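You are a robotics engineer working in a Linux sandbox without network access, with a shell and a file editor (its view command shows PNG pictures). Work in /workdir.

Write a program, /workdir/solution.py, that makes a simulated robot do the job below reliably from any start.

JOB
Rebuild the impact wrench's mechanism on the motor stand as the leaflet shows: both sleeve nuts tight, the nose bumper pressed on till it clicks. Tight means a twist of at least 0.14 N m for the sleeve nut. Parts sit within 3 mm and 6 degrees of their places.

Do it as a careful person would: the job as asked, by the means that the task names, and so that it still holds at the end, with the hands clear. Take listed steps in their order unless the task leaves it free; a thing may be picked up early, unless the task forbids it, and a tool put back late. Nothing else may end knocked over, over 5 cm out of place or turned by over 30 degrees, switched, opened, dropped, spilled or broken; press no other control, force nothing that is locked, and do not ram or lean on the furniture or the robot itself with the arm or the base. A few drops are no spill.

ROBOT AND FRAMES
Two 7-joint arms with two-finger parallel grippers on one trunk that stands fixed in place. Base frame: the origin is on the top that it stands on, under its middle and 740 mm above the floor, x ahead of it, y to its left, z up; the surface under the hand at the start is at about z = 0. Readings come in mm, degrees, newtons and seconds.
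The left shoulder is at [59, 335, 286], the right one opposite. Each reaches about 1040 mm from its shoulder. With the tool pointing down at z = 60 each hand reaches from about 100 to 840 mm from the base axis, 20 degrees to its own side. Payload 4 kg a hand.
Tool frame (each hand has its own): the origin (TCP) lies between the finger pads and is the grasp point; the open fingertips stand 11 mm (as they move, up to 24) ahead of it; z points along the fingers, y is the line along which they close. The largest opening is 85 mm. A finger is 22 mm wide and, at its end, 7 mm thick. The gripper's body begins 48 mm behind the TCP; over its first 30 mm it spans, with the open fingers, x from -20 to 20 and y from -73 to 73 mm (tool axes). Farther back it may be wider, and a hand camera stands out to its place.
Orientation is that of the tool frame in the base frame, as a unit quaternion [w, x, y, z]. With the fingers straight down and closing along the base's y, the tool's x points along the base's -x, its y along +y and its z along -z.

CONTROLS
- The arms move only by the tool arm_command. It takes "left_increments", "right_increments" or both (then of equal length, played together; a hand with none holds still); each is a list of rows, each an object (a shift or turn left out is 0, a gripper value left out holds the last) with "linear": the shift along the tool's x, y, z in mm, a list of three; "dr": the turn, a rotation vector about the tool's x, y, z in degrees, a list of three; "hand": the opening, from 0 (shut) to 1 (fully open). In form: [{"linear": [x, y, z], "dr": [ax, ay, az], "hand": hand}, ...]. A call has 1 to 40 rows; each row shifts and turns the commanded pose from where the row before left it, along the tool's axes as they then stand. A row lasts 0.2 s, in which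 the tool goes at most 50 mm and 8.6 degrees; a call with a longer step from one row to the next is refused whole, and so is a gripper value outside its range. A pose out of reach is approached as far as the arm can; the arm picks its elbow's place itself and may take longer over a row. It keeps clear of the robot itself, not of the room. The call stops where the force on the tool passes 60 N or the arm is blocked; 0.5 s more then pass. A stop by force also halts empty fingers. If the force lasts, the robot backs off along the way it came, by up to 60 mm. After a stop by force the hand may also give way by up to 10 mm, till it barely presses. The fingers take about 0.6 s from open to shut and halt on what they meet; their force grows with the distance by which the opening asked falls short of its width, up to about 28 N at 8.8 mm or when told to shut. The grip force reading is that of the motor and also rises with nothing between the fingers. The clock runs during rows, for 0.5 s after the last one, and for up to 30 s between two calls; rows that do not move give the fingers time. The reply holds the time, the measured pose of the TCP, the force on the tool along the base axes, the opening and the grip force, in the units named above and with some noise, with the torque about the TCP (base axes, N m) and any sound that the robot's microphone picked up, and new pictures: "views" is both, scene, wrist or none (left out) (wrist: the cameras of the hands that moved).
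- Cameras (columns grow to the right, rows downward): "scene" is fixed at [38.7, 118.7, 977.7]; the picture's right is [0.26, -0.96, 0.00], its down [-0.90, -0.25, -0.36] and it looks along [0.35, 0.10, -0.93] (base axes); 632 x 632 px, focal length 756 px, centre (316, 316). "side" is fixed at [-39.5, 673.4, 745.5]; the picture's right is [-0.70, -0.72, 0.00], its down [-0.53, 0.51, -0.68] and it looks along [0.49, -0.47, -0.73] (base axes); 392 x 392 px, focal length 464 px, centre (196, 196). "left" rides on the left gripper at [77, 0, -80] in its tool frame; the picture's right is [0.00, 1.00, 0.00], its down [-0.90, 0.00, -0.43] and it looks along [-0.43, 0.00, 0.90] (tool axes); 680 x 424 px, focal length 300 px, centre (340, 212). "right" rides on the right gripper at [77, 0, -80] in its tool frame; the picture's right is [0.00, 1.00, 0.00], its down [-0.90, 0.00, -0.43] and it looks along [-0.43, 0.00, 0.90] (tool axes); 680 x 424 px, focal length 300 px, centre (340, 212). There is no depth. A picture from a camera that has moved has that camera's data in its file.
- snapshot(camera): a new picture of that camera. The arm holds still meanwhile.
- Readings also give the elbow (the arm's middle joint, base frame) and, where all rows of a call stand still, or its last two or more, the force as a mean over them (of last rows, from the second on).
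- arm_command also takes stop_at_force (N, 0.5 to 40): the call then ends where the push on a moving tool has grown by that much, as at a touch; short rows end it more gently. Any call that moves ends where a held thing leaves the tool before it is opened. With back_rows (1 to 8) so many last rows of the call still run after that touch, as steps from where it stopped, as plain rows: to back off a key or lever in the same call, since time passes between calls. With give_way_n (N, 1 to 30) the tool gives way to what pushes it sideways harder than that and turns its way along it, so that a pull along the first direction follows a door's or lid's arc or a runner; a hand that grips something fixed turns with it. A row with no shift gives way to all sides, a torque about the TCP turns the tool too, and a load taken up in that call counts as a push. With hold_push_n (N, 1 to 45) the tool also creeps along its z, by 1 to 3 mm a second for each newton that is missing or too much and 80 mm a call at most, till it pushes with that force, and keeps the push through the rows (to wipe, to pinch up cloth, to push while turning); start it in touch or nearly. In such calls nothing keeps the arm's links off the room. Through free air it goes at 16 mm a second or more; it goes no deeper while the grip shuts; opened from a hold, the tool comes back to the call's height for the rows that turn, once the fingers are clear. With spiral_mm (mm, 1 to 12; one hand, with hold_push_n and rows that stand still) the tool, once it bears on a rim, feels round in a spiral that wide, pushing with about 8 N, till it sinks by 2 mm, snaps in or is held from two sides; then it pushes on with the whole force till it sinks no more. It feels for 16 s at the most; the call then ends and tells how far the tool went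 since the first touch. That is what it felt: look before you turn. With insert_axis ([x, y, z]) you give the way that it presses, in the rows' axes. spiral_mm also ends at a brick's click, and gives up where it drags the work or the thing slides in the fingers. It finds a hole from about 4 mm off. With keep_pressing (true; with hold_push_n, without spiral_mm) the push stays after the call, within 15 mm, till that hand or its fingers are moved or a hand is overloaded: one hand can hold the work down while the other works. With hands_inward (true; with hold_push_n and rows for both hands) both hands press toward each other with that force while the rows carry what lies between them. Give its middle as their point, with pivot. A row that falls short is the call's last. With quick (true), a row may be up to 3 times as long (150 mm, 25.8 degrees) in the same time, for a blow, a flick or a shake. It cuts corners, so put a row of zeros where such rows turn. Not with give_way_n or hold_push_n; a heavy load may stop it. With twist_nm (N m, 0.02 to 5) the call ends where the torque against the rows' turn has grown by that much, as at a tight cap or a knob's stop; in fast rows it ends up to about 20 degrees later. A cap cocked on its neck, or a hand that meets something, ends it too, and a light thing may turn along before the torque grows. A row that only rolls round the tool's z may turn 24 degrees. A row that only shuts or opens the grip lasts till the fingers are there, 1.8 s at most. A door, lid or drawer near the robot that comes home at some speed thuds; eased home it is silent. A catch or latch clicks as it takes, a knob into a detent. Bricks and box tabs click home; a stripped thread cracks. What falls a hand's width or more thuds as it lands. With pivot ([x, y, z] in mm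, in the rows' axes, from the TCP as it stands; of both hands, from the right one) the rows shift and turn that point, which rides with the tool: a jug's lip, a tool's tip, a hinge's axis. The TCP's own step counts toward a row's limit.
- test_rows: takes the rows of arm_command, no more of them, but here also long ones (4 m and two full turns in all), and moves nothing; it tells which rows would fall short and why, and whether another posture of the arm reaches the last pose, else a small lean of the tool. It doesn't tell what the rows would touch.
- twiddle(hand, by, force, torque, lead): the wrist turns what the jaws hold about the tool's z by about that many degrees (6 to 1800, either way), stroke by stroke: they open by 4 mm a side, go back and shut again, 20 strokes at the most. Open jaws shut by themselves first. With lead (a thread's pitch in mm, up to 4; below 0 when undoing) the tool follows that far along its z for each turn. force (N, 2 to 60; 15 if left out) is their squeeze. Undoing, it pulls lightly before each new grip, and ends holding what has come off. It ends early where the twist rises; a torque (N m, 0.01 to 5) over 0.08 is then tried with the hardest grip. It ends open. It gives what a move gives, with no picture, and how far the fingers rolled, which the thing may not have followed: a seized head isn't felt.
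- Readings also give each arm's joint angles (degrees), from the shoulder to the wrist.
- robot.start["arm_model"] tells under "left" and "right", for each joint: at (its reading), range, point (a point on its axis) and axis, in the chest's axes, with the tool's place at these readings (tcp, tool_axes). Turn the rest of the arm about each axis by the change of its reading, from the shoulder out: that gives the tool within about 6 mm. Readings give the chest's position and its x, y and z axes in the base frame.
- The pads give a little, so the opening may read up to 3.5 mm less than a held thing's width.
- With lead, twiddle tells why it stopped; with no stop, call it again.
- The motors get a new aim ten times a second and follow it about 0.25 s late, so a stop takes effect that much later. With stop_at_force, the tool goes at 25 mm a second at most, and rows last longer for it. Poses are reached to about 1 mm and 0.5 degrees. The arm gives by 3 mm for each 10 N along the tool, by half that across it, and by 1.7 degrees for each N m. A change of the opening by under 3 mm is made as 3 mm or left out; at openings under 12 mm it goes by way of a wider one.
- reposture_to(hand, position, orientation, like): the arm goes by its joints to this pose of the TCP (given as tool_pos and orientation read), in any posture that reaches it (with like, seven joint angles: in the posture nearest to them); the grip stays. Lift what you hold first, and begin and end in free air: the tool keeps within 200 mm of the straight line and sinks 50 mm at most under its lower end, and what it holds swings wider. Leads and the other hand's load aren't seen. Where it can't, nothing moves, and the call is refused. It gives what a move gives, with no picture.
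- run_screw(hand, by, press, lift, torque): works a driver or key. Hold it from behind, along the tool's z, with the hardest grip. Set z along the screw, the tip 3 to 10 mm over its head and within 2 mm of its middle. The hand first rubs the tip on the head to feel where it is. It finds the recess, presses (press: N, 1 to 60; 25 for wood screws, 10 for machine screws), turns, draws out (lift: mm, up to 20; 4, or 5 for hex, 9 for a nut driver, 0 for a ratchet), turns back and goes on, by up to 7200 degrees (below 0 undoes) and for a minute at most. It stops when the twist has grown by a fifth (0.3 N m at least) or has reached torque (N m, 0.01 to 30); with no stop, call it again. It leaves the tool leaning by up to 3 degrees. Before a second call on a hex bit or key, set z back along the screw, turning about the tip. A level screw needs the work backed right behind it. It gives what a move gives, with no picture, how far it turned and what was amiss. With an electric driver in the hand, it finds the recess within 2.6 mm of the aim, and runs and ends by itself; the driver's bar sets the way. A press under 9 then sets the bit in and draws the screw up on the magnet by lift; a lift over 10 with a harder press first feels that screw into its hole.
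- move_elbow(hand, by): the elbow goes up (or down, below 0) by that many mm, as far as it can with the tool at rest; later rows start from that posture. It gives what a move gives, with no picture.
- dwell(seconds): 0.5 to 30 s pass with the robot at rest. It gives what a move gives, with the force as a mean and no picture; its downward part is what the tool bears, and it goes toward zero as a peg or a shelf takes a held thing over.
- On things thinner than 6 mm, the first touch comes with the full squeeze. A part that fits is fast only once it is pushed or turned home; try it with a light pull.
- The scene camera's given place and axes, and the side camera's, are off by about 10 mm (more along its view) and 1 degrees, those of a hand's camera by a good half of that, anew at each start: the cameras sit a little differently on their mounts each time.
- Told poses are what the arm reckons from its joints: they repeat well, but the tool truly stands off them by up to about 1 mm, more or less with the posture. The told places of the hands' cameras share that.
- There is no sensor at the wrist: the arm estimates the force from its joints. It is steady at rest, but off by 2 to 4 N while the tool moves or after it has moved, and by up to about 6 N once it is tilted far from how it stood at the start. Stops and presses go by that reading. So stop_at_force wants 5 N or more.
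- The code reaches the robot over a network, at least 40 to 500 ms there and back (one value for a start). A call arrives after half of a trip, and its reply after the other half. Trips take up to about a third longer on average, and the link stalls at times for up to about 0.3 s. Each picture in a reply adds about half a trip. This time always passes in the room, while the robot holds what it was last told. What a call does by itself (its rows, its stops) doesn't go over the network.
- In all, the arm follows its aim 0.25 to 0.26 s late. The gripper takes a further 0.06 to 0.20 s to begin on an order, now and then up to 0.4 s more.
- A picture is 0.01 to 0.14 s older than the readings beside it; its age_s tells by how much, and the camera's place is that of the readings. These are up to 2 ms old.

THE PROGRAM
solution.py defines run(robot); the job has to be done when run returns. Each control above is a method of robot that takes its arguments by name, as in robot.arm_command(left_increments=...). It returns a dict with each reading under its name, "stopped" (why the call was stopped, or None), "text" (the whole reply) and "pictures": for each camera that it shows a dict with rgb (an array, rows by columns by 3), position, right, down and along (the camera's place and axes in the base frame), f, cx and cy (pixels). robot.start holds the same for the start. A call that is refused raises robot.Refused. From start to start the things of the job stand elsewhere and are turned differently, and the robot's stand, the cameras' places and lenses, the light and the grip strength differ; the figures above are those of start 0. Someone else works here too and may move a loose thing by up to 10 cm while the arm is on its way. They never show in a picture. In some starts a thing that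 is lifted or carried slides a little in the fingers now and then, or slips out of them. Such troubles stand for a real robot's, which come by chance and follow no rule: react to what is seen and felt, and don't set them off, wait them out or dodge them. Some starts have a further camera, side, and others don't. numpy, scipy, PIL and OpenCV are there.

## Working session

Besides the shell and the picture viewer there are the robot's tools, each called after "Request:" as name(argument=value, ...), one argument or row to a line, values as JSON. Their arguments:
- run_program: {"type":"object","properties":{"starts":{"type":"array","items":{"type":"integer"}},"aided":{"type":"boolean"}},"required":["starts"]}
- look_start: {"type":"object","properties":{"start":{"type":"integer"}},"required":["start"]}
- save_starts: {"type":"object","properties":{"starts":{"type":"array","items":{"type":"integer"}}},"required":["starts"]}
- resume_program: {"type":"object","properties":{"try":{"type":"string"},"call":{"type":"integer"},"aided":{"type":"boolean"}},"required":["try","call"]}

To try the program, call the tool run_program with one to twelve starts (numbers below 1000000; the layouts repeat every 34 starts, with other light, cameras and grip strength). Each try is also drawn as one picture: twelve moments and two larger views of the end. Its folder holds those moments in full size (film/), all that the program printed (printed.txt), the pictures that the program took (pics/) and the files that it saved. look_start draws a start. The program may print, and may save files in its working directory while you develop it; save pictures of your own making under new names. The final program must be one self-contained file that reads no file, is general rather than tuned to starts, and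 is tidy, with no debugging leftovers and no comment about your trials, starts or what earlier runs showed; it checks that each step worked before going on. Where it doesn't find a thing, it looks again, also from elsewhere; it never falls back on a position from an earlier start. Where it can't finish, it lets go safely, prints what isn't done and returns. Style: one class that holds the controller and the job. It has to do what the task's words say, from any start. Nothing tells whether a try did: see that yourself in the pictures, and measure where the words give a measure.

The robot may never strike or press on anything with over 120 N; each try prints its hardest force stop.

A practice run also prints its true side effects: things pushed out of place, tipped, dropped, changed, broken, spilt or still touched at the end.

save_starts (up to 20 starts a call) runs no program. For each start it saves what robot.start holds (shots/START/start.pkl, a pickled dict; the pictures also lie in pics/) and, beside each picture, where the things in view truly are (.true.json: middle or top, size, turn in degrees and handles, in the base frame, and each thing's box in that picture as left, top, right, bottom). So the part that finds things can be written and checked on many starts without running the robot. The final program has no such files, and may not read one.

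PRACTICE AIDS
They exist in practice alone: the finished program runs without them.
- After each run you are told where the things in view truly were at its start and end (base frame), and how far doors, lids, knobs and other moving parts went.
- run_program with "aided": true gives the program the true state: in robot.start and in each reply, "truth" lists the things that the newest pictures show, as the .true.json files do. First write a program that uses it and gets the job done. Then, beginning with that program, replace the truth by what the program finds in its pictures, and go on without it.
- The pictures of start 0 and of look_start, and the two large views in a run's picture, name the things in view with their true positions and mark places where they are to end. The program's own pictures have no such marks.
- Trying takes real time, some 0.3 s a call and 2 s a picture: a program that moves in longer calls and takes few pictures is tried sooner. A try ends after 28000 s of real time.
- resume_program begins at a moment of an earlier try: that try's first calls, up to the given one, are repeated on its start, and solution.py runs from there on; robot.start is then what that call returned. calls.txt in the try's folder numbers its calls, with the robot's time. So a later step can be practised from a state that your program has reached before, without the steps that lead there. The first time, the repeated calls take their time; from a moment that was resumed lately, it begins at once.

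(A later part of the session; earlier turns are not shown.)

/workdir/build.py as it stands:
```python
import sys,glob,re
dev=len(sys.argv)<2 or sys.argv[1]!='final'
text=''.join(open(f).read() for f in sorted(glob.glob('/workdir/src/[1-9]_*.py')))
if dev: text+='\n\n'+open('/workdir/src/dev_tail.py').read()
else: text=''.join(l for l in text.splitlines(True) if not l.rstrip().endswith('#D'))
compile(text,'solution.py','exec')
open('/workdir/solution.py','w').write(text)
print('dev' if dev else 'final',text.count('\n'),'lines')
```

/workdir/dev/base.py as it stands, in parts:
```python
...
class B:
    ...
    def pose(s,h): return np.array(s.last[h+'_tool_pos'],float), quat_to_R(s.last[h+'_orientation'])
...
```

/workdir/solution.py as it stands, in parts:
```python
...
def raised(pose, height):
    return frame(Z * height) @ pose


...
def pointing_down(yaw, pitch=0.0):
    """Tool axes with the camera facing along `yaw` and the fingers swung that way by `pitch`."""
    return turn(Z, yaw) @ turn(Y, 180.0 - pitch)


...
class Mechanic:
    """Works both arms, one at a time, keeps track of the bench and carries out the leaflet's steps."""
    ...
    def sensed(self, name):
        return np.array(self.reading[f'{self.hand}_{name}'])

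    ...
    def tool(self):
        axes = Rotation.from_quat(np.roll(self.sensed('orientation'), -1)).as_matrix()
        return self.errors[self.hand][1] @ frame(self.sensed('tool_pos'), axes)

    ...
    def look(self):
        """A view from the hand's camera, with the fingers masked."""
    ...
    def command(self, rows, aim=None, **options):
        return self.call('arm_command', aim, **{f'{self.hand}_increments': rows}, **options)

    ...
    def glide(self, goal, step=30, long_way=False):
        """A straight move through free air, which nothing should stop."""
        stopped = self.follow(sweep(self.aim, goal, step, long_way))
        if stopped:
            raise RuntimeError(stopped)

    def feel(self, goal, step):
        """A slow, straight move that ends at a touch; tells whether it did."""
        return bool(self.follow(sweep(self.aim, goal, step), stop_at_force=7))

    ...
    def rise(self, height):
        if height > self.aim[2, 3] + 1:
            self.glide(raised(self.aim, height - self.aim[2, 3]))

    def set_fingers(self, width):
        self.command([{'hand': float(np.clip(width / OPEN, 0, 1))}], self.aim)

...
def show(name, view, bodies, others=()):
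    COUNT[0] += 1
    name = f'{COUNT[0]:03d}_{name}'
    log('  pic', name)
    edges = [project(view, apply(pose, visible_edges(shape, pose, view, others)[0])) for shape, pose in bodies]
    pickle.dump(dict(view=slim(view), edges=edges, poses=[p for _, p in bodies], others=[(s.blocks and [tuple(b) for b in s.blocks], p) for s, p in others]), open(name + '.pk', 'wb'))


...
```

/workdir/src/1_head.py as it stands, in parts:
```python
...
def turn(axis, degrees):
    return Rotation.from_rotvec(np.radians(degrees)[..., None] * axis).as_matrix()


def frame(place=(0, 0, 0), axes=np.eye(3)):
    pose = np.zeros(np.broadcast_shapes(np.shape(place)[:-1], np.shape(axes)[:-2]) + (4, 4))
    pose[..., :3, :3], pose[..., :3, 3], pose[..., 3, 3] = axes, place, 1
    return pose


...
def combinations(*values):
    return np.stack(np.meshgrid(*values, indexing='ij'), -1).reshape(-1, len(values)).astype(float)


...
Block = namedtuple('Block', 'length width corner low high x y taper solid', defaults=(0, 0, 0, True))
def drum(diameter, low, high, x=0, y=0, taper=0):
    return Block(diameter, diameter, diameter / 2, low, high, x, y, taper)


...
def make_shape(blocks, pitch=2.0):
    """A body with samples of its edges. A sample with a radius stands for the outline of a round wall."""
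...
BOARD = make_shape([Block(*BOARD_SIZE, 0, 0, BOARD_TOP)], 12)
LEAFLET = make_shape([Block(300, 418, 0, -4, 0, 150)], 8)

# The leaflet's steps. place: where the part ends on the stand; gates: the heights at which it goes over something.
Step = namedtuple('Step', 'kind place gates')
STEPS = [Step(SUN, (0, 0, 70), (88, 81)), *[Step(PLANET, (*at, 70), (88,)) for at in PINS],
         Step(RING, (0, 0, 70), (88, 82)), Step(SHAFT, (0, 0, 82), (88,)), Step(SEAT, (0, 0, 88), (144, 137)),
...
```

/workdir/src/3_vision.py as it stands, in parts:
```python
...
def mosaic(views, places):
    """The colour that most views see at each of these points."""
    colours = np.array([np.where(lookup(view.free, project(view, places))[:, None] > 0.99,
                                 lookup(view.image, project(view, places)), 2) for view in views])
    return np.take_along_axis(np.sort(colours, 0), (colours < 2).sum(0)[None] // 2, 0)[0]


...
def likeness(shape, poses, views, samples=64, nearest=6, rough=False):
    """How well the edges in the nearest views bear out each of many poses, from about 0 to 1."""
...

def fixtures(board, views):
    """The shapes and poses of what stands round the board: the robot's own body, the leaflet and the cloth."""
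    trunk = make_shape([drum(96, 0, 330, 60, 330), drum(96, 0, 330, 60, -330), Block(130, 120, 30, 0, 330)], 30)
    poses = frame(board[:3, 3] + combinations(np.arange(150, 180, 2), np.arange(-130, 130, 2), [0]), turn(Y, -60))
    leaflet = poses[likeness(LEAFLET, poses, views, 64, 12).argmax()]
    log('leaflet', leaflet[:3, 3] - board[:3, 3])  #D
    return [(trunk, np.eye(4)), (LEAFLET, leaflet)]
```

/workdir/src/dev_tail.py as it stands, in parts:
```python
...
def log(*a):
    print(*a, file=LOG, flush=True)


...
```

```bash
cd /workdir; python3 - <<'E'
p='/workdir/src/3_vision.py'; s=open(p).read()
i=s.index('def fixtures')
s=s[:i]+'''def fixtures(board, views):
    """The shapes and poses of the robot's trunk and of what stands round the board: wall, leaflet and cloth."""
    poses = frame(board[:3, 3] + combinations(np.arange(150, 180, 2), np.arange(-130, 130, 2), [0]), turn(Y, -60))
    found = [(TRUNK, np.eye(4)), (WALL, board), (LEAFLET, poses[likeness(LEAFLET, poses, views, 64, 12).argmax()])]
    places = board[:3, 3] + combinations(range(-300, 300, 10), range(-700, 700, 10), [80])
    colours = mosaic(views, places)
    teal = places[colours[:, 1] > colours[:, 0]]
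    if len(teal) > 100:
        found.append((CLOTH, frame(np.median(teal, 0) * [1, 1, 0])))
    log('leaflet, cloth', [pose[:3, 3] - board[:3, 3] for _, pose in found[2:]])  #D
    return found
'''
open(p,'w').write(s)
p='/workdir/src/1_head.py'; s=open(p).read()
s=s.replace('''LEAFLET = make_shape([Block(300, 418, 0, -4, 0, 150)], 8)
''','''LEAFLET = make_shape([Block(300, 418, 0, -4, 0, 150)], 8)
CLOTH = make_shape([drum(176, 0, 75), drum(176, 75, 150, taper=-45)], 30)
WALL = make_shape([Block(1000, 100, 0, 0, 800, 0, -670)], 100)
TRUNK = make_shape([Block(130, 120, 30, 0, 330), drum(96, 0, 330, 60, 330), drum(96, 0, 330, 60, -330)], 30)
''')
open(p,'w').write(s)
E
python3 build.py; grep -n -A6 "ring gear left" runs/013_start9/log.txt | head -3;  grep -v "^   >\|^  look\|^  pic\|^found" runs/013_start9/log.txt | cut -c1-170 | sed -n 70,85p
```

```text
dev 1151 lines
253:plan ring gear left [80.   0.   0.   3.5  0. ] 6.9 21 7.9
254-   > 274.9 l arm_com 1  [372.6 -49.4 151.2] [-0.2  0.3 -1.  -0.  -0.1  0.5] F [-1.1, -0.5, -0.4] Tz -0.08 w 66.4 0.1 j [55, 33, 7, 91, -4, 56, -107]  
255-travel [349.59  82.47  95.91] 152 False
travel [380.78 -36.42 153.93] 154 False
in hand [ 0.22  0.11 24.02] [0.03 0.1  0.  ] 0.21 loose [0.1  0.15 0.03] [-0.08 -1.76 -0.1 ] 0.31
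stand [380.52 -36.24  11.91] [-0.21  0.29 -0.  ] -89.96 0.57
down at 0.0
sits [-0.15  0.08 -0.31] 0.48

===== cam shaft
plan cam shaft left [ 0.  0.  0. 34.  0.] 33.0 14 21.1
travel [329.72 191.38 130.69] 147 False
sight cam shaft [-0.01  0.42 -0.01] 0.87
in hand [-1.16  0.07 59.4 ] [-0.8   0.07 -0.  ] 0.48 loose [-1.01  0.01  0.04] [ 0.14 -0.98  0.45] 0.51
placing 120 12.4
travel [379.58 -36.89 189.31] 189 False
Traceback (most recent call last):
  File "solution.py", line 1141, in run
    _run(robot)
```

Request:
run_program(
  starts=[2,4,15,24,27],
)

```text
start 2: the program ran to its end; ended at 233 s after 112 calls; force stops 0; side effects: none; picture: runs/014_start2/film.png
truly, at the start (base frame, mm): motor stand middle [381.0, -36.0, 57.0], turned -90.0 degrees; sun gear middle [131.0, 153.0, 6.0], turned -12.0 degrees; planet gear middle [260.0, 185.0, 18.0], turned -147.0 degrees; planet gear middle [305.0, 302.0, 18.0], turned 21.0 degrees; planet gear middle [296.0, 24.0, 18.0], turned -132.0 degrees; ring gear middle [487.0, 0.0, 18.0], turned 175.0 degrees; cam shaft middle [334.0, 203.0, 43.0], turned 149.0 degrees; spring seat middle [241.0, 133.0, 19.0], turned -135.0 degrees; hammer spring middle [489.0, -117.0, 23.0], turned -41.0 degrees; impact hammer middle [341.0, 122.0, 26.0], turned 73.0 degrees; square drive anvil middle [299.0, -382.0, 37.0], turned -128.0 degrees; bronze bushing middle [155.0, -197.0, 6.0], turned 21.0 degrees; hammer case middle [466.0, -229.0, 60.0], turned -90.0 degrees; sleeve nut middle [358.0, -176.0, 55.0], turned -90.0 degrees; sleeve nut middle [358.0, -246.0, 55.0], turned -90.0 degrees; nose bumper middle [282.0, -86.0, 19.0], turned 128.0 degrees
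truly, at the end (base frame, mm): motor stand middle [381.0, -36.0, 57.0], turned -90.0 degrees; planet gear middle [415.0, 143.0, 18.0], turned -159.0 degrees; planet gear middle [305.0, 302.0, 18.0], turned 21.0 degrees; planet gear middle [296.0, 24.0, 18.0], turned -132.0 degrees; ring gear middle [487.0, 0.0, 18.0], turned 175.0 degrees; cam shaft middle [334.0, 203.0, 43.0], turned 149.0 degrees; spring seat middle [241.0, 133.0, 19.0], turned -135.0 degrees; hammer spring middle [489.0, -117.0, 23.0], turned -41.0 degrees; impact hammer middle [341.0, 122.0, 26.0], turned 73.0 degrees; square drive anvil middle [299.0, -382.0, 37.0], turned -128.0 degrees; bronze bushing middle [155.0, -197.0, 6.0], turned 21.0 degrees; hammer case middle [466.0, -229.0, 60.0], turned -90.0 degrees; sleeve nut middle [358.0, -176.0, 55.0], turned -90.0 degrees; sleeve nut middle [358.0, -246.0, 55.0], turned -90.0 degrees; nose bumper middle [282.0, -86.0, 19.0], turned 128.0 degrees; impact wrench parts board middle [366.0, -36.0, 13.0], turned -90.0 degrees

    self.carry_out(step)
    ~~~~~~~~~~~~~~^^^^^^
  File "solution.py", line 1085, in carry_out
    thing.pose = self.insert(step)
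                 ~~~~~~~~~~~^^^^^^
  File "solution.py", line 1048, in insert
    self.travel(goal(step.gates[0] + 30))
    ~~~~~~~~~~~^^^^^^^^^^^^^^^^^^^^^^^^^^
  File "solution.py", line 753, in travel
    self.glide(top[1], 35, long_way)
    ~~~~~~~~~~^^^^^^^^^^^^^^^^^^^^^^
  File "solution.py", line 729, in glide
    raise RuntimeError(stopped)
RuntimeError: stopped in row 4 (left hand): the held thing left the tool; the commanded pose is now the measured one

start 4: the program ran to its end; ended at 1120 s after 428 calls; force stops 0; side effects: none; picture: runs/014_start4/film.png
truly, at the start (base frame, mm): motor stand middle [381.0, 164.0, 57.0], turned -90.0 degrees; sun gear middle [310.0, 534.0, 6.0], turned 20.0 degrees; planet gear middle [318.0, 478.0, 18.0], turned -150.0 degrees; planet gear middle [156.0, 452.0, 6.0], turned 68.0 degrees; planet gear middle [376.0, 488.0, 18.0], turned 66.0 degrees; ring gear middle [483.0, 114.0, 18.0], turned -166.0 degrees; cam shaft middle [389.0, 328.0, 43.0], turned 141.0 degrees; spring seat middle [269.0, 238.0, 19.0], turned 114.0 degrees; hammer spring middle [482.0, 204.0, 23.0], turned -13.0 degrees; impact hammer middle [456.0, 414.0, 26.0], turned -131.0 degrees; square drive anvil middle [197.0, -15.0, 25.0], turned -121.0 degrees; bronze bushing middle [260.0, -110.0, 18.0], turned 81.0 degrees; hammer case middle [446.0, -6.0, 60.0], turned -172.0 degrees; sleeve nut middle [358.0, 24.0, 55.0], turned -90.0 degrees; sleeve nut middle [358.0, -46.0, 55.0], turned -90.0 degrees; nose bumper middle [166.0, 51.0, 7.0], turned -137.0 degrees
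truly, at the end (base frame, mm): motor stand middle [381.0, 164.0, 57.0], turned -90.0 degrees; sun gear middle [381.0, 164.0, 88.0], turned 170.0 degrees; planet gear middle [373.0, 151.0, 88.0], turned 79.0 degrees; planet gear middle [374.0, 177.0, 88.0], turned 45.0 degrees; planet gear middle [396.0, 164.0, 88.0], turned -55.0 degrees; ring gear middle [381.0, 164.0, 88.0], turned 104.0 degrees; cam shaft middle [381.0, 164.0, 125.0], turned -90.0 degrees; spring seat middle [381.0, 164.0, 106.0], turned 160.0 degrees; hammer spring middle [382.0, 164.0, 115.0], turned -14.0 degrees; impact hammer middle [381.0, 164.0, 140.0], turned -91.0 degrees; square drive anvil middle [381.0, 164.0, 172.0], turned 90.0 degrees; hammer case middle [381.0, 164.0, 130.0], turned 90.0 degrees; sleeve nut middle [381.0, 210.0, 131.0], turned 159.0 degrees; sleeve nut middle [381.0, 118.0, 131.0], turned 161.0 degrees; nose bumper middle [166.0, 52.0, 7.0], turned -137.0 degrees; teal t-shirt middle [314.0, -352.0, 44.0], its own corners (two of the hem, then the upper outer ends) [[322.0, -446.0, 3.0], [294.0, -341.0, 2.0], [442.0, -433.0, 12.0], [254.0, -421.0, 1.0]], the middle of its top edge [345.0, -242.0, 4.0], 12% lying open

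start 15: the program ran to its end; ended at 226 s after 110 calls; force stops 0; side effects: none; picture: runs/014_start15/film.png
truly, at the start (base frame, mm): motor stand middle [399.0, 129.0, 57.0], turned -171.0 degrees; sun gear middle [234.0, 362.0, 18.0], turned 110.0 degrees; planet gear middle [257.0, 253.0, 18.0], turned -104.0 degrees; planet gear middle [327.0, 537.0, 6.0], turned 127.0 degrees; planet gear middle [281.0, 304.0, 18.0], turned -125.0 degrees; ring gear middle [358.0, 309.0, 18.0], turned -90.0 degrees; cam shaft middle [335.0, 385.0, 43.0], turned 52.0 degrees; spring seat middle [377.0, 520.0, 19.0], turned -4.0 degrees; hammer spring middle [418.0, 294.0, 23.0], turned 20.0 degrees; impact hammer middle [473.0, 381.0, 26.0], turned 63.0 degrees; square drive anvil middle [341.0, -104.0, 37.0], turned 91.0 degrees; bronze bushing middle [286.0, 30.0, 18.0], turned -83.0 degrees; hammer case middle [446.0, -26.0, 60.0], turned -90.0 degrees; sleeve nut middle [358.0, 24.0, 55.0], turned -90.0 degrees; sleeve nut middle [358.0, -46.0, 55.0], turned -90.0 degrees; nose bumper middle [129.0, 86.0, 7.0], turned -45.0 degrees
truly, at the end (base frame, mm): motor stand middle [399.0, 129.0, 57.0], turned -171.0 degrees; sun gear middle [399.0, 129.0, 88.0], turned 66.0 degrees; planet gear middle [257.0, 253.0, 18.0], turned -104.0 degrees; planet gear middle [327.0, 537.0, 6.0], turned 127.0 degrees; planet gear middle [401.0, 403.0, 18.0], turned -77.0 degrees; ring gear middle [358.0, 309.0, 18.0], turned -90.0 degrees; cam shaft middle [335.0, 385.0, 43.0], turned 52.0 degrees; spring seat middle [377.0, 520.0, 19.0], turned -4.0 degrees; hammer spring middle [418.0, 294.0, 23.0], turned 20.0 degrees; impact hammer middle [473.0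, 381.0, 26.0], turned 63.0 degrees; square drive anvil middle [341.0, -104.0, 37.0], turned 91.0 degrees; bronze bushing middle [286.0, 30.0, 18.0], turned -83.0 degrees; hammer case middle [446.0, -26.0, 60.0], turned -90.0 degrees; sleeve nut middle [358.0, 24.0, 55.0], turned -90.0 degrees; sleeve nut middle [358.0, -46.0, 55.0], turned -90.0 degrees; nose bumper middle [129.0, 86.0, 7.0], turned -45.0 degrees

    self.carry_out(step)
    ~~~~~~~~~~~~~~^^^^^^
  File "solution.py", line 1085, in carry_out
    thing.pose = self.insert(step)
                 ~~~~~~~~~~~^^^^^^
  File "solution.py", line 1048, in insert
    self.travel(goal(step.gates[0] + 30))
    ~~~~~~~~~~~^^^^^^^^^^^^^^^^^^^^^^^^^^
  File "solution.py", line 753, in travel
    self.glide(top[1], 35, long_way)
    ~~~~~~~~~~^^^^^^^^^^^^^^^^^^^^^^
  File "solution.py", line 729, in glide
    raise RuntimeError(stopped)
RuntimeError: stopped in row 5 (left hand): the held thing left the tool; the commanded pose is now the measured one

start 24: the program ran to its end; ended at 1113 s after 384 calls; force stops 0; side effects: none; picture: runs/014_start24/film.png
truly, at the start (base frame, mm): motor stand middle [326.0, -27.0, 57.0], turned -42.0 degrees; sun gear middle [268.0, 259.0, 18.0], turned -36.0 degrees; planet gear middle [235.0, 139.0, 18.0], turned 52.0 degrees; planet gear middle [152.0, 146.0, 6.0], turned 126.0 degrees; planet gear middle [309.0, 126.0, 18.0], turned 21.0 degrees; ring gear middle [478.0, 47.0, 18.0], turned 84.0 degrees; cam shaft middle [358.0, 199.0, 43.0], turned -90.0 degrees; spring seat middle [358.0, 363.0, 7.0], turned -61.0 degrees; hammer spring middle [458.0, 135.0, 23.0], turned -111.0 degrees; impact hammer middle [451.0, 199.0, 26.0], turned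 -90.0 degrees; square drive anvil middle [350.0, -359.0, 37.0], turned -142.0 degrees; bronze bushing middle [281.0, -340.0, 18.0], turned 102.0 degrees; hammer case middle [446.0, -226.0, 60.0], turned -90.0 degrees; sleeve nut middle [358.0, -176.0, 55.0], turned -90.0 degrees; sleeve nut middle [358.0, -246.0, 55.0], turned -90.0 degrees; nose bumper middle [68.0, -106.0, 7.0], turned 144.0 degrees
truly, at the end (base frame, mm): motor stand middle [326.0, -27.0, 57.0], turned -43.0 degrees; planet gear middle [312.0, -24.0, 88.0], turned -50.0 degrees; planet gear middle [330.0, -41.0, 88.0], turned 163.0 degrees; planet gear middle [336.0, -17.0, 88.0], turned 165.0 degrees; ring gear middle [326.0, -28.0, 88.0], turned 128.0 degrees; cam shaft middle [326.0, -28.0, 125.0], turned -43.0 degrees; spring seat middle [325.0, -28.0, 106.0], turned 57.0 degrees; hammer spring middle [325.0, -28.0, 115.0], turned 34.0 degrees; impact hammer middle [325.0, -28.0, 140.0], turned -43.0 degrees; square drive anvil middle [326.0, -27.0, 172.0], turned 138.0 degrees; bronze bushing middle [326.0, -28.0, 161.0], turned -21.0 degrees; hammer case middle [326.0, -28.0, 130.0], turned -43.0 degrees; sleeve nut middle [292.0, 4.0, 131.0], turned 27.0 degrees; sleeve nut middle [360.0, -58.0, 131.0], turned 72.0 degrees; nose bumper middle [69.0, -106.0, 7.0], turned 143.0 degrees; impact wrench parts board middle [366.0, -36.0, 13.0], turned -90.0 degrees
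Traceback (most recent call last):
  File "solution.py", line 1148, in run
    _run(robot)
    ~~~~^^^^^^^
  File "solution.py", line 1105, in run
    Mechanic(robot).run()
    ~~~~~~~~~~~~~~~~~~~^^
  File "solution.py", line 1100, in run
    self.carry_out(step)
    ~~~~~~~~~~~~~~^^^^^^
  File "solution.py", line 1084, in carry_out
    self.pick(thing, grip, opening)
    ~~~~~~~~~^^^^^^^^^^^^^^^^^^^^^^
  File "solution.py", line 1001, in pick
    raise RuntimeError('it has been moved')
RuntimeError: it has been moved

start 27: the program ran to its end; ended at 1031 s after 389 calls; force stops 0; side effects: none; picture: runs/014_start27/film.png
truly, at the start (base frame, mm): motor stand middle [381.0, -136.0, 57.0], turned -90.0 degrees; sun gear middle [235.0, 81.0, 18.0], turned -48.0 degrees; planet gear middle [314.0, 250.0, 6.0], turned 55.0 degrees; planet gear middle [359.0, 183.0, 18.0], turned 121.0 degrees; planet gear middle [352.0, 234.0, 6.0], turned 117.0 degrees; ring gear middle [391.0, -13.0, 18.0], turned -173.0 degrees; cam shaft middle [358.0, 99.0, 43.0], turned -90.0 degrees; spring seat middle [121.0, 128.0, 7.0], turned -47.0 degrees; hammer spring middle [483.0, -104.0, 23.0], turned -3.0 degrees; impact hammer middle [451.0, 99.0, 26.0], turned -90.0 degrees; square drive anvil middle [252.0, -363.0, 37.0], turned 160.0 degrees; bronze bushing middle [186.0, -186.0, 6.0], turned 6.0 degrees; hammer case middle [470.0, -326.0, 60.0], turned -100.0 degrees; sleeve nut middle [358.0, -276.0, 55.0], turned -90.0 degrees; sleeve nut middle [358.0, -346.0, 55.0], turned -90.0 degrees; nose bumper middle [326.0, -462.0, 19.0], turned 104.0 degrees
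truly, at the end (base frame, mm): motor stand middle [381.0, -136.0, 57.0], turned -90.0 degrees; planet gear middle [374.0, -123.0, 88.0], turned 63.0 degrees; planet gear middle [396.0, -136.0, 88.0], turned -148.0 degrees; planet gear middle [374.0, -148.0, 88.0], turned -172.0 degrees; ring gear middle [381.0, -136.0, 88.0], turned 108.0 degrees; cam shaft middle [381.0, -136.0, 125.0], turned 150.0 degrees; spring seat middle [382.0, -135.0, 106.0], turned -86.0 degrees; hammer spring middle [382.0, -135.0, 115.0], turned 67.0 degrees; impact hammer middle [381.0, -135.0, 140.0], turned -88.0 degrees; square drive anvil middle [381.0, -136.0, 172.0], turned -89.0 degrees; bronze bushing middle [381.0, -136.0, 161.0], turned 76.0 degrees; hammer case middle [381.0, -136.0, 130.0], turned -90.0 degrees; sleeve nut middle [381.0, -182.0, 131.0], turned -95.0 degrees; sleeve nut middle [381.0, -90.0, 131.0], turned -137.0 degrees; nose bumper middle [325.0, -462.0, 19.0], turned 105.0 degrees; teal t-shirt middle [314.0, -652.0, 44.0], its own corners (two of the hem, then the upper outer ends) [[322.0, -746.0, 3.0], [295.0, -641.0, 2.0], [442.0, -733.0, 12.0], [254.0, -721.0, 1.0]], the middle of its top edge [345.0, -542.0, 4.0], 12% lying open
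```

```bash
cd /workdir; for s in 4 24 27; do grep -A0 "^down at\|^spiral" runs/014_start$s/log.txt | cut -c1-120 | tr '\n' ' '; echo; done; awk '/===== sleeve/{n++} n==1' runs/014_start4/log.txt | tail -22 | cut -c1-330; awk '/===== nose/{n++} n==1' runs/014_start4/log.txt | grep -v "^  look\|^  pic"| tail -22 | cut -c1-200
```

```text
down at 9.9 -- spiral -0.4 stopped in row 3 (left hand): it sank and bears again, or is held from two sides; the commanded pose is now  -- down at 17.2 -- spiral 10.7 stopped in row 3 (left hand): it sank and bears again, or is held from two sides; the commanded pose is now  -- down at -0.2 -- down at 16.1 -- spiral 0.0 stopped in row 3 (left hand): it sank and bears again, or is held from two sides; the commanded pose is now t -- down at 0.0 -- down at 3.3 -- spiral -1.3 None -- down at -0.1 -- down at -0.1 -- down at 20.2 -- spiral 0.5 None -- down at -1.1 -- down at -0.9 -- down at -0.0 -- down at 7.4 -- down at 7.0 -- down at -3.4 
down at -0.1 -- down at -0.5 -- down at 17.1 -- spiral -0.5 stopped in row 3 (left hand): it sank and bears again, or is held from two sides; the commanded pose is now  -- down at -0.3 -- down at 0.0 -- down at -0.2 -- down at -0.1 -- down at -0.2 -- down at 0.2 -- down at -0.9 -- down at -0.5 -- down at 0.2 -- down at 7.0 -- down at 7.1 
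down at -0.0 -- down at 0.4 -- down at 15.8 -- spiral 0.1 stopped in row 3 (left hand): it sank and bears again, or is held from two sides; the commanded pose is now t -- down at -0.2 -- down at 0.2 -- down at 0.3 -- down at 0.0 -- down at -0.4 -- down at 0.7 -- down at -1.0 -- down at -0.8 -- down at -0.0 -- down at 6.9 -- down at 6.5 -- down at -3.3 
   > 711.8 r arm_com 12  [381.  210.4 314.4] [-0.   0.5 -1.  -0.2  0.2  0.2] F [-0.3, 2.2, -3.2] Tz 0.2 w 20.7 27.9 j [59, 50, 2, 27, -2, 103, 32]  
   > 713.2 r arm_com 4  [381.1 210.2 235. ] [ 0.1  0.3 -0.4 -0.   0.2  0.4] F [-0.3, 2.2, -4.0] Tz 0.05 w 20.7 27.8 j [59, 49, 1, 45, -1, 87, 32]  
   > 714.3 r arm_com 3  [381.  210.2 213.2] [-0.   0.3 -0.2 -0.   0.2  0.4] F [-0.8, 0.7, -5.4] Tz 0.13 w 20.7 28.2 j [60, 49, 3, 48, -2, 83, 33]  
  look [-0.38 -0.4   0.12]
in hand [ -0.97   0.66 104.44] [-0.43  0.04 -0.  ] 0.22 loose [-0.1   0.12 -0.34] [-0.16  0.5   0.02] 0.28
  pic 074_hand
stand [381.23 163.42  11.94] [-0.04 -0.07 -0.  ] -90.14 0.5
  pic 075_stand
   > 717.1 r arm_com 12 {'stop_at_force': 7} [381.6 210.6 198.7] [ 0.4  0.4 10.4 -0.2  0.2  0.1] F [-0.5, 1.8, -2.8] Tz 0.29 w 20.7 27.8 j [60, 50, 3, 50, -2, 81, 32] stopped in row 10 (right hand): the force on the tool changed by as much as was asked; the commanded pose now lies on the row's line, as far along as the tool got 
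down at 7.4
   > 778.6 r twiddle 0 {'by': 1800, 'torque': 0.2, 'lead': 1.0} [381.3 210.  196.9]  F [0.2, 0.5, -1.4] Tz 0.04 w 31.8 0.0 j [70, 50, 28, 53, -21, 81, -169]  
twiddle 80.6 ['fingers rolled: 930.0', 'strokes: 6']
   > 848.5 r twiddle 0 {'by': 1800, 'torque': 0.2, 'lead': 1.0} [381.1 209.7 194.5]  F [-1.2, 1.0, -2.1] Tz 0.12 w 31.8 0.1 j [70, 49, 25, 54, -18, 79, -161]  
twiddle 78.2 ['fingers rolled: 890.0', 'strokes: 6']
   > 887.1 r twiddle 0 {'by': 1800, 'torque': 0.2, 'lead': 1.0} [380.3 210.7 193. ]  F [0.1, -0.3, -3.0] Tz 0.19 w 31.8 0.1 j [65, 48, 13, 54, -9, 77, -109] the twist at the wrist rose to the torque asked for 
twiddle 76.7 ['fingers rolled: 322.0', 'strokes: 4', 'stopped: the twist at the wrist rose to the torque asked for']
   > 888.1 r arm_com 1  [380.4 210.7 193. ] [0.1 0.  0.  0.  0.  0. ] F [0.1, -0.3, -3.1] Tz 0.2 w 28.1 0.2 j [65, 48, 13, 54, -9, 77, -109]  
   > 889.6 r arm_com 5  [380.6 210.2 238.2] [ 0.3 -0.5  0.2  0.  -0.  -0. ] F [0.3, 1.8, -3.3] Tz 0.23 w 28.1 0.0 j [65, 47, 13, 48, -8, 84, -109]  
  look [ 0.02  0.24 -0.11]
sits [-0.46  0.4   0.38] 0.6
  pic 076_sits

   > 1093.0 r arm_com 9  [166.4  50.4 239.2] [-0.3 -0.6  0.1  0.  -0.1  0. ] F [0.2, 2.9, -2.0] Tz 0.29 w 54.0 0.0 j [73, 16, -2, 101, 0, 63, -65]  
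   > 1095.2 r arm_com 8  [166.6  51.2  86.1] [-0.1  0.2 -0.1  0.  -0.1  0. ] F [-1.7, 0.7, -1.1] Tz 0.3 w 54.0 0.1 j [73, 30, -2, 114, 2, 36, -66]  
sight nose bumper [ 0.29 -0.01  0.  ] 0.66
   > 1096.4 r arm_com 3  [166.7  50.8  47.8] [-0.3 -0.2 -0.4  0.  -0.1  0.1] F [-0.9, 1.1, -1.2] Tz 0.25 w 54.0 0.1 j [73, 35, -1, 116, 2, 30, -66]  
   > 1098.6 r arm_com 8 {'stop_at_force': 7} [166.5  51.   26. ] [-0.5  0.  -0.2  0.  -0.1  0.1] F [-0.6, 2.8, -0.6] Tz 0.11 w 54.0 0.2 j [74, 38, -1, 116, 2, 26, -66]  
   > 1099.7 r arm_com 1  [166.6  51.2  26.3] [-0.3  0.2  0.1  0.  -0.1  0.1] F [-1.2, 2.8, -0.3] Tz 0.17 w 39.2 1.1 j [74, 38, -1, 116, 2, 26, -66]  
in hand [ 0.1   0.03 26.63] [-0.17  0.04  0.  ] 0.09 loose [-0.49  0.03  0.42] [-0.01  0.02  0.01] 0.1
   > 1101.0 r arm_com 3  [166.4  51.2  46.4] [-0.5  0.2  0.2  0.  -0.1  0. ] F [-2.2, 1.1, -2.4] Tz 0.14 w 39.2 0.4 j [73, 35, -1, 116, 2, 29, -66]  
placing 145 4.6
travel [381.23 163.66 254.58] 255 False
   > 1103.2 r arm_com 7  [167.1  50.5 255.7] [ 0.3 -0.5  1.1  0.1 -0.1  0. ] F [-1.5, 0.6, -1.6] Tz 0.13 w 38.9 0.0 j [72, 15, -2, 99, 1, 66, -65]  
   > 1105.1 r arm_com 7  [381.5 164.  254.4] [ 0.2  0.3 -0.2 -0.3  0.3 -0.1] F [-0.8, 3.0, -1.9] Tz 0.29 w 38.9 0.2 j [53, 42, -8, 55, 5, 84, 5]  
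   > 1106.3 r arm_com 3  [381.7 164.  233.1] [ 0.4  0.3  0.5 -0.1  0.1 -0.3] F [0.1, 1.4, -0.7] Tz 0.24 w 38.9 0.1 j [53, 42, -8, 58, 6, 80, 5]  
in hand [-0.15  0.04 26.63] [-0.26  0.   -0.  ] 0.05 loose [-0.69 -0.01 -0.72] [-0.04 -1.   -0.02] 0.06
stand [381.35 163.66  11.94] [ 0.06 -0.06 -0.  ] -90.0 0.61
   > 1111.3 r arm_com 21 {'stop_at_force': 7} [381.5 164.4 189.2] [ 0.1  0.6  0.1 -0.1  0.1  0.3] F [-0.2, 1.7, -3.3] Tz 0.26 w 38.9 0.0 j [53, 44, -8, 63, 6, 73, 5]  
down at -3.4
   > 1112.2 r arm_com 1  [381.4 164.5 189.2] [-0.   0.6  0.1 -0.1  0.1  0.2] F [-0.1, 1.8, -3.4] Tz 0.25 w 48.8 0.0 j [53, 44, -8, 63, 6, 73, 5]  
   > 1113.8 r arm_com 5  [381.1 163.8 234.7] [-0.3 -0.2  0.6 -0.1  0.1  0.2] F [0.2, 2.3, -2.1] Tz 0.14 w 48.8 0.0 j [53, 42, -8, 58, 6, 80, 5]  
sits [ 0.33  0.08 -0.17] 0.18
   > 1115.2 r arm_com 3  [381.  163.4 300.1] [-0.4 -0.5  0.1  0.1  0.1  0.2] F [0.5, 1.7, -2.1] Tz 0.05 w 48.8 0.0 j [53, 41, -9, 48, 6, 91, 5]  
   > 1120.1 r repostu 0  [ 279.7 -330.3  380.1] [-0.3 -0.3  0.1 -0.2 -0.3 -0. ] F [0.0, 2.5, -2.3] Tz 0.12 w 48.8 0.2 j [2, -13, 2, 104, 0, 89, 90]  
```

```bash
cd /workdir; for s in 2 15; do grep "^   >" runs/014_start$s/log.txt | tail -4 | cut -c1-170; done; grep "sight\|plan" runs/014_start24/log.txt | tail -4; python3 dev/sh.py 014_start4 $(ls runs/014_start4/*.pk | tail -14 | xargs -n1 basename | cut -c1-3) -c 5 -s 270 -p 1.6
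```

```text
   > 228.3 l arm_com 1  [418.5 179.6  40.6] [-0.5  0.5  0.4 -0.  -0.1 -0. ] F [-1.5, 0.1, 0.6] Tz 0.02 w 15.3 40.8 j [36, 36, 18, 118, -22, 29, -91]  
   > 230.0 l arm_com 3  [418.3 179.4  60.8] [-0.6  0.2  0.5 -0.1 -0.2 -0. ] F [-0.5, -0.8, -0.5] Tz 0.07 w 15.3 40.6 j [37, 33, 20, 117, -20, 32, -92]  
   > 231.8 l arm_com 4  [418.8 179.2 159. ] [-0.1 -0.   0.4  0.  -0.1 -0. ] F [-1.0, 0.0, -0.6] Tz 0.05 w 15.3 41.0 j [42, 22, 26, 111, -13, 49, -99]  
   > 233.2 l arm_com 12  [411.6 116.1 158.5] [ 16.  152.7  -0.1   0.   -0.1  63.6] F [-1.8, -0.3, 0.2] Tz 0.02 w 0.0 29.3 j [45, 24, 18, 107, -9, 50, -85] stopped in row 
   > 221.1 l arm_com 1  [400.6 441.7  40.6] [-0.1 -0.2  0.3 -0.   0.3  0.1] F [-1.6, -0.4, 0.1] Tz -0.12 w 15.5 31.0 j [-34, 36, -21, 122, 27, 27, 72]  
   > 222.8 l arm_com 3  [400.5 441.9  61. ] [-0.2  0.1  0.7 -0.   0.3  0.1] F [-1.3, 0.0, -1.1] Tz 0.01 w 15.5 30.8 j [-36, 33, -23, 121, 25, 31, 73]  
   > 224.3 l arm_com 4  [400.  441.4 159.2] [-0.7 -0.4  0.6 -0.2  0.2  0.1] F [-1.5, -0.5, -0.2] Tz -0.05 w 15.5 30.9 j [-43, 22, -32, 115, 15, 48, 82]  
   > 225.7 l arm_com 23  [401.2 381.9 159.4] [  -0.2  267.2    0.8    0.3    0.2 -145.9] F [-1.7, 0.1, -0.1] Tz -0.07 w 0.0 24.5 j [-28, 19, -25, 117, 11, 46, 44] stopped
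  pic 079_sight
plan nose bumper right [110.   0.   0.   4.   0.] 7.4 10 7.9
sight nose bumper [ 4.36 -4.07  0.  ] 0.04
  pic 081_sight
```

View /workdir/pics/m.png

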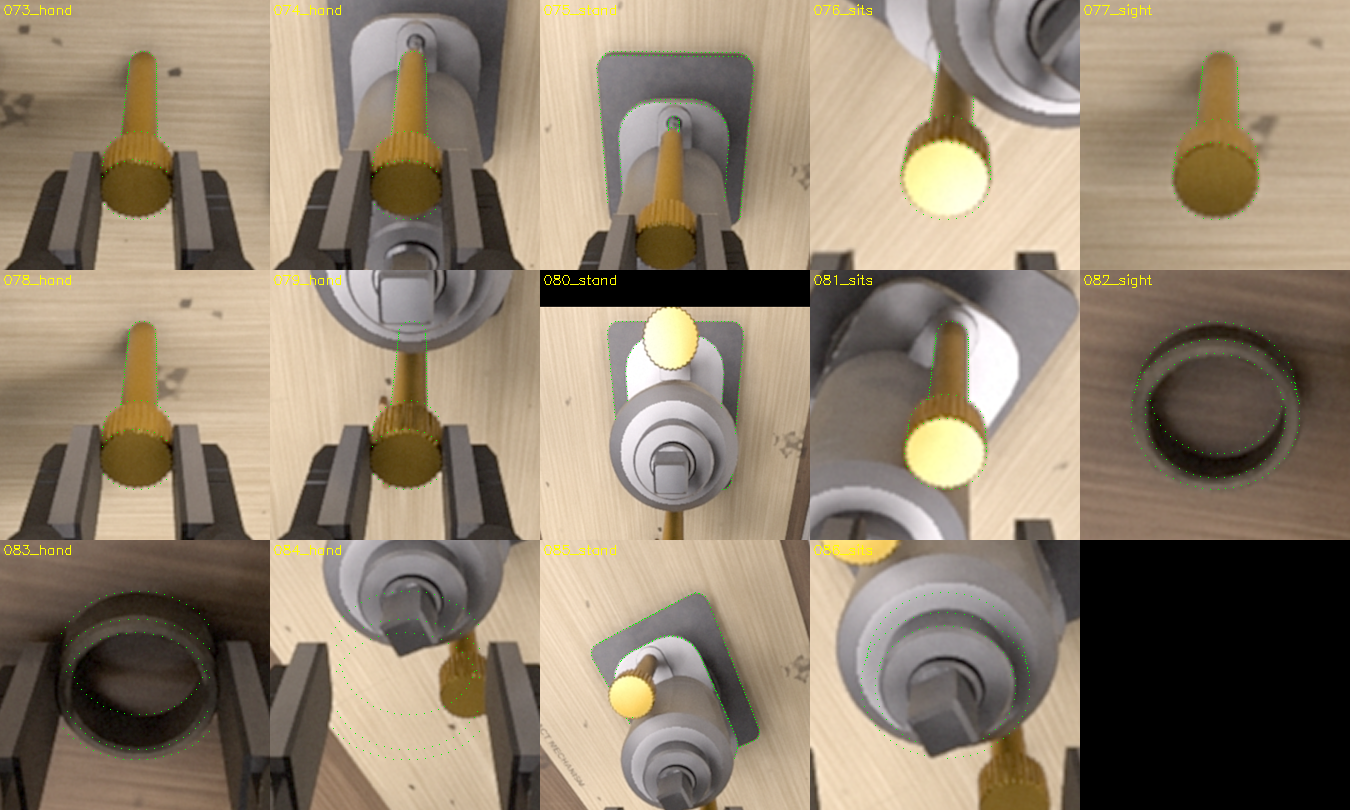

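```bash
cd /workdir; grep -n " 1098.6 s\| 1099.7 s" runs/014_start4/calls.txt; head -1 runs/014_start4/log.txt >/dev/null; grep calibration runs/014_start4/log.txt; cat > dev/x2.py <<'E'

def run(robot):
    j=Mechanic(robot); j.hand='right'; j.board=np.eye(4)
    j.errors['right']=(np.eye(4),frame(np.array([166.5,51,26])-j.sensed('tool_pos'))); j.aim=j.tool()
    for w in (38,36,34,31):
        j.set_fingers(50); j.set_fingers(w); j.command([{}]*2,j.aim); show(f'w{w}',j.look(),[])
    j.set_fingers(50); j.set_fingers(36)
    j.rise(255); show('up',j.look(),[])
    R=pointing_down(0)
    j.glide(frame([381.2,163.7,255],R)); show('over',j.look(),[])
    j.feel(frame([381.2,163.7,190],R),1.5); show('down',j.look(),[]); log(j.reading['text'])
    j.set_fingers(50); j.glide(raised(j.aim,30)); show('released',j.look(),[])
    j.set_fingers(33)
    j.feel(frame([381.2,163.7,190],R),1.5); show('touch',j.look(),[])
    for f in (10,15,20,25,30):
        j.command([{}]*5,hold_push_n=f); log([l for l in j.reading['text'].splitlines() if not l.startswith(('left_', 'right_', 'chest', 'clock'))], list(j.reading))
    j.glide(raised(j.aim,40)); show('pressed',j.look(),[])
E
python3 build.py; cat dev/x2.py >> solution.py
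```

```text
415:415 1098.6 s arm_command
416:416 1099.7 s arm_command
calibration 4949 0.14 [  4.07   8.42   3.05  -0.27 -11.22  -5.54  -0.27   0.11   0.11] [ 4.26 -4.48 -2.69  0.75  1.17  1.94  0.28 -0.11 -0.12]
dev 1151 lines
```

```bash
cd /workdir; sed -i 's/R=pointing_down(0)/R=pointing_down(90)/' dev/x2.py; python3 build.py; cat dev/x2.py >> solution.py
```

```text
dev 1151 lines
```

Request:
resume_program(
  try="014_start4",
  call=415,
  aided=true,
)

```text
start 4: the program crashed; ended at 1146 s after 37 calls; force stops 0; side effects: none; picture: runs/015_start4/film.png
truly, at the start (base frame, mm): motor stand middle [381.0, 164.0, 57.0], turned -90.0 degrees; sun gear middle [310.0, 534.0, 6.0], turned 20.0 degrees; planet gear middle [318.0, 478.0, 18.0], turned -150.0 degrees; planet gear middle [156.0, 452.0, 6.0], turned 68.0 degrees; planet gear middle [376.0, 488.0, 18.0], turned 66.0 degrees; ring gear middle [483.0, 114.0, 18.0], turned -166.0 degrees; cam shaft middle [389.0, 328.0, 43.0], turned 141.0 degrees; spring seat middle [269.0, 238.0, 19.0], turned 114.0 degrees; hammer spring middle [482.0, 204.0, 23.0], turned -13.0 degrees; impact hammer middle [456.0, 414.0, 26.0], turned -131.0 degrees; square drive anvil middle [197.0, -15.0, 25.0], turned -121.0 degrees; bronze bushing middle [260.0, -110.0, 18.0], turned 81.0 degrees; hammer case middle [446.0, -6.0, 60.0], turned -172.0 degrees; sleeve nut middle [358.0, 24.0, 55.0], turned -90.0 degrees; sleeve nut middle [358.0, -46.0, 55.0], turned -90.0 degrees; nose bumper middle [166.0, 51.0, 7.0], turned -137.0 degrees
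truly, at the end (base frame, mm): motor stand middle [381.0, 164.0, 57.0], turned -90.0 degrees; sun gear middle [381.0, 164.0, 88.0], turned 170.0 degrees; planet gear middle [374.0, 152.0, 88.0], turned 79.0 degrees; planet gear middle [374.0, 177.0, 88.0], turned 45.0 degrees; planet gear middle [396.0, 164.0, 88.0], turned -55.0 degrees; ring gear middle [381.0, 164.0, 88.0], turned 104.0 degrees; cam shaft middle [381.0, 165.0, 125.0], turned -90.0 degrees; spring seat middle [381.0, 164.0, 106.0], turned 160.0 degrees; hammer spring middle [382.0, 164.0, 115.0], turned -14.0 degrees; impact hammer middle [381.0, 164.0, 140.0], turned -91.0 degrees; square drive anvil middle [381.0, 164.0, 172.0], turned 90.0 degrees; hammer case middle [382.0, 164.0, 130.0], turned 90.0 degrees; sleeve nut middle [381.0, 210.0, 131.0], turned 159.0 degrees; sleeve nut middle [381.0, 118.0, 131.0], turned 161.0 degrees; nose bumper middle [382.0, 164.0, 173.0], turned 122.0 degrees; impact wrench parts board middle [366.0, 164.0, 13.0], turned -90.0 degrees
Traceback (most recent call last):
  File "solution.py", line 1168, in run
    j.glide(raised(j.aim,40)); show('pressed',j.look(),[])
    ~~~~~~~^^^^^^^^^^^^^^^^^^
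  File "solution.py", line 729, in glide
    raise RuntimeError(stopped)
RuntimeError: stopped in row 2 (right hand): the held thing left the tool; the commanded pose is now the measured one
```

```bash
cd /workdir; grep -v "^  look\|^  pic\|^left_\|^right_\|^chest" runs/015*/log.txt | sed 's/j \[[^]]*\]//' | cut -c1-260; python3 dev/sh.py 015 0 -c 4 -s 340 -f
```

```text
   > 1099.8 r arm_com 1  [166.6  51.2  26.2] [0.1 0.2 0.2 0.  0.  0. ] F [-0.6, 2.9, -0.4] Tz 0.11 w 50.0 0.0   
   > 1100.8 r arm_com 1  [166.5  51.2  26.3] [-0.   0.2  0.3  0.   0.   0. ] F [-1.0, 3.0, -1.2] Tz 0.13 w 38.5 0.7   
   > 1101.7 r arm_com 2  [166.6  51.1  26.2] [0.1 0.1 0.2 0.  0.  0. ] F [-1.0, 3.0, -0.5] Tz 0.13 w 38.5 0.5   
   > 1103.2 r arm_com 1  [166.5  51.1  26.1] [-0.   0.1  0.   0.   0.   0. ] F [-1.1, 2.9, -1.1] Tz 0.13 w 50.3 0.0   
   > 1104.2 r arm_com 1  [166.5  51.1  26.5] [-0.   0.1  0.4  0.   0.   0. ] F [-0.6, 2.9, -0.5] Tz 0.11 w 36.6 0.5   
   > 1105.1 r arm_com 2  [166.5  51.1  26.5] [-0.   0.   0.4  0.   0.   0. ] F [-0.4, 3.1, -0.6] Tz 0.11 w 36.6 1.2   
   > 1106.2 r arm_com 1  [166.5  51.   26.3] [-0.  -0.1  0.2  0.   0.   0. ] F [-0.8, 2.9, -1.6] Tz 0.12 w 49.6 0.1   
   > 1107.2 r arm_com 1  [166.5  51.3  26.9] [-0.   0.2  0.7  0.   0.   0. ] F [-0.3, 1.8, -1.0] Tz 0.13 w 34.4 1.6   
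   > 1108.1 r arm_com 2  [166.5  51.3  26.9] [-0.   0.2  0.7  0.   0.   0. ] F [0.0, 2.0, -0.8] Tz 0.14 w 34.4 1.8   
   > 1109.2 r arm_com 1  [166.4  51.2  26.7] [-0.1  0.1  0.4  0.   0.   0. ] F [-0.4, 1.8, -2.2] Tz 0.09 w 50.3 0.1   
   > 1110.7 r arm_com 1  [166.5  51.6  26.6] [0.  0.5 0.3 0.  0.  0. ] F [-1.2, 1.8, -0.6] Tz 0.14 w 30.7 3.6   
   > 1111.7 r arm_com 2  [166.5  51.6  26.6] [0.  0.4 0.2 0.  0.  0. ] F [-1.1, 1.8, -0.8] Tz 0.11 w 30.7 3.6   
   > 1112.9 r arm_com 1  [166.5  51.5  26.5] [0.  0.3 0.1 0.  0.  0. ] F [-1.3, 1.6, -2.6] Tz 0.13 w 50.3 0.1   
   > 1113.9 r arm_com 1  [166.5  51.6  26.6] [0.  0.4 0.2 0.  0.  0. ] F [-0.7, 1.9, -1.4] Tz 0.08 w 37.4 1.5   
   > 1116.2 r arm_com 8  [167.4  50.7 256. ] [ 0.9 -0.6  1.   0.  -0.   0. ] F [0.5, 1.4, -2.1] Tz 0.14 w 36.6 1.1   
   > 1119.5 r arm_com 13  [382.2 163.3 254.6] [ 1.  -0.4 -0.4 -0.2  0.1 -0.3] F [0.5, 0.9, -1.4] Tz 0.1 w 36.6 1.1   
   > 1128.1 r arm_com 40 {'stop_at_force': 7} [382.3 164.1 195.2] [ 1.1  0.4 -0.7 -0.1  0.1 -0.2] F [-0.6, 2.1, -3.6] Tz 0.23 w 42.9 18.7   
   > 1129.7 r arm_com 4 {'stop_at_force': 7} [382.  163.6 193.5] [ 0.8 -0.1  3.5 -0.1  0.1 -0.2] F [-1.8, 2.0, -1.2] Tz -0.05 w 42.9 18.7  stopped in row 4 (right hand): the force on the tool changed by as much as was asked; the commanded pose now lies on the 
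clock: 1129.7
right joints allow a turn about the tool's z of: [50.0, -350.0]
stopped in row 4 (right hand): the force on the tool changed by as much as was asked; the commanded pose now lies on the row's line, as far along as the tool got
   > 1130.8 r arm_com 1  [382.  163.6 193.4] [ 0.   0.  -0.1  0.   0.   0. ] F [-1.8, 1.8, -2.0] Tz -0.04 w 50.0 0.0   
   > 1131.7 r arm_com 2  [382.1 163.7 224. ] [ 0.1  0.1  0.5 -0.   0.   0. ] F [-0.9, 1.8, -1.8] Tz 0.16 w 50.0 0.2   
   > 1132.8 r arm_com 1  [382.2 163.7 223.9] [ 0.2  0.1  0.4 -0.   0.   0. ] F [-0.6, 1.8, -1.9] Tz 0.17 w 33.3 0.1   
   > 1136.9 r arm_com 23 {'stop_at_force': 7} [382.6 163.8 203.5] [ 1.4  0.1 13.5 -0.1  0.1 -0.2] F [0.1, 1.3, -0.8] Tz 0.24 w 33.3 0.1  stopped in row 18 (right hand): the force on the tool changed by as much as was asked; the commanded pose now lies on the r
   > 1138.6 r arm_com 5 {'hold_push_n': 10} [382.8 164.  203.2]  F [-0.2, -1.3, 9.7] Tz 0.25 w 33.7 1.5   
["right joints allow a turn about the tool's z of: [50.0, -350.0]"] ['stopped', 'text', 'clock', 'left_tool_pos', 'left_orientation', 'left_ft_force', 'left_mean force', 'left_wrist_torque', 'left_width', 'left_gripper_force', 'left_joint angles', 'left_elbow'
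   > 1140.1 r arm_com 5 {'hold_push_n': 15} [382.8 163.9 202.6]  F [-1.0, -1.7, 15.5] Tz 0.26 w 34.4 3.3   
["right joints allow a turn about the tool's z of: [50.0, -350.0]"] ['stopped', 'text', 'clock', 'left_tool_pos', 'left_orientation', 'left_ft_force', 'left_mean force', 'left_wrist_torque', 'left_width', 'left_gripper_force', 'left_joint angles', 'left_elbow'
   > 1141.7 r arm_com 5 {'hold_push_n': 20} [382.8 163.5 201.9]  F [-1.3, -4.8, 20.0] Tz 0.27 w 34.8 3.9   
["right joints allow a turn about the tool's z of: [50.0, -350.0]", 'heard: snap'] ['stopped', 'text', 'clock', 'left_tool_pos', 'left_orientation', 'left_ft_force', 'left_mean force', 'left_wrist_torque', 'left_width', 'left_gripper_force', 'left_joint angles
   > 1143.2 r arm_com 5 {'hold_push_n': 25} [383.  163.5 201.8]  F [-1.9, -5.7, 24.4] Tz 0.26 w 35.1 5.0   
["right joints allow a turn about the tool's z of: [50.0, -350.0]"] ['stopped', 'text', 'clock', 'left_tool_pos', 'left_orientation', 'left_ft_force', 'left_mean force', 'left_wrist_torque', 'left_width', 'left_gripper_force', 'left_joint angles', 'left_elbow'
   > 1144.8 r arm_com 5 {'hold_push_n': 30} [383.2 163.5 201.7]  F [-3.9, -7.4, 30.3] Tz 0.2 w 35.5 8.1   
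["right joints allow a turn about the tool's z of: [50.0, -350.0]"] ['stopped', 'text', 'clock', 'left_tool_pos', 'left_orientation', 'left_ft_force', 'left_mean force', 'left_wrist_torque', 'left_width', 'left_gripper_force', 'left_joint angles', 'left_elbow'
   > 1145.8 r arm_com 2  [381.9 163.5 218.1] [ -1.3   0.  -23.6  -0.6  -0.4   0. ] F [0.6, 3.6, -0.4] Tz 0.18 w 32.6 0.0  stopped in row 2 (right hand): the held thing left the tool; the commanded pose is now the measured one 
```

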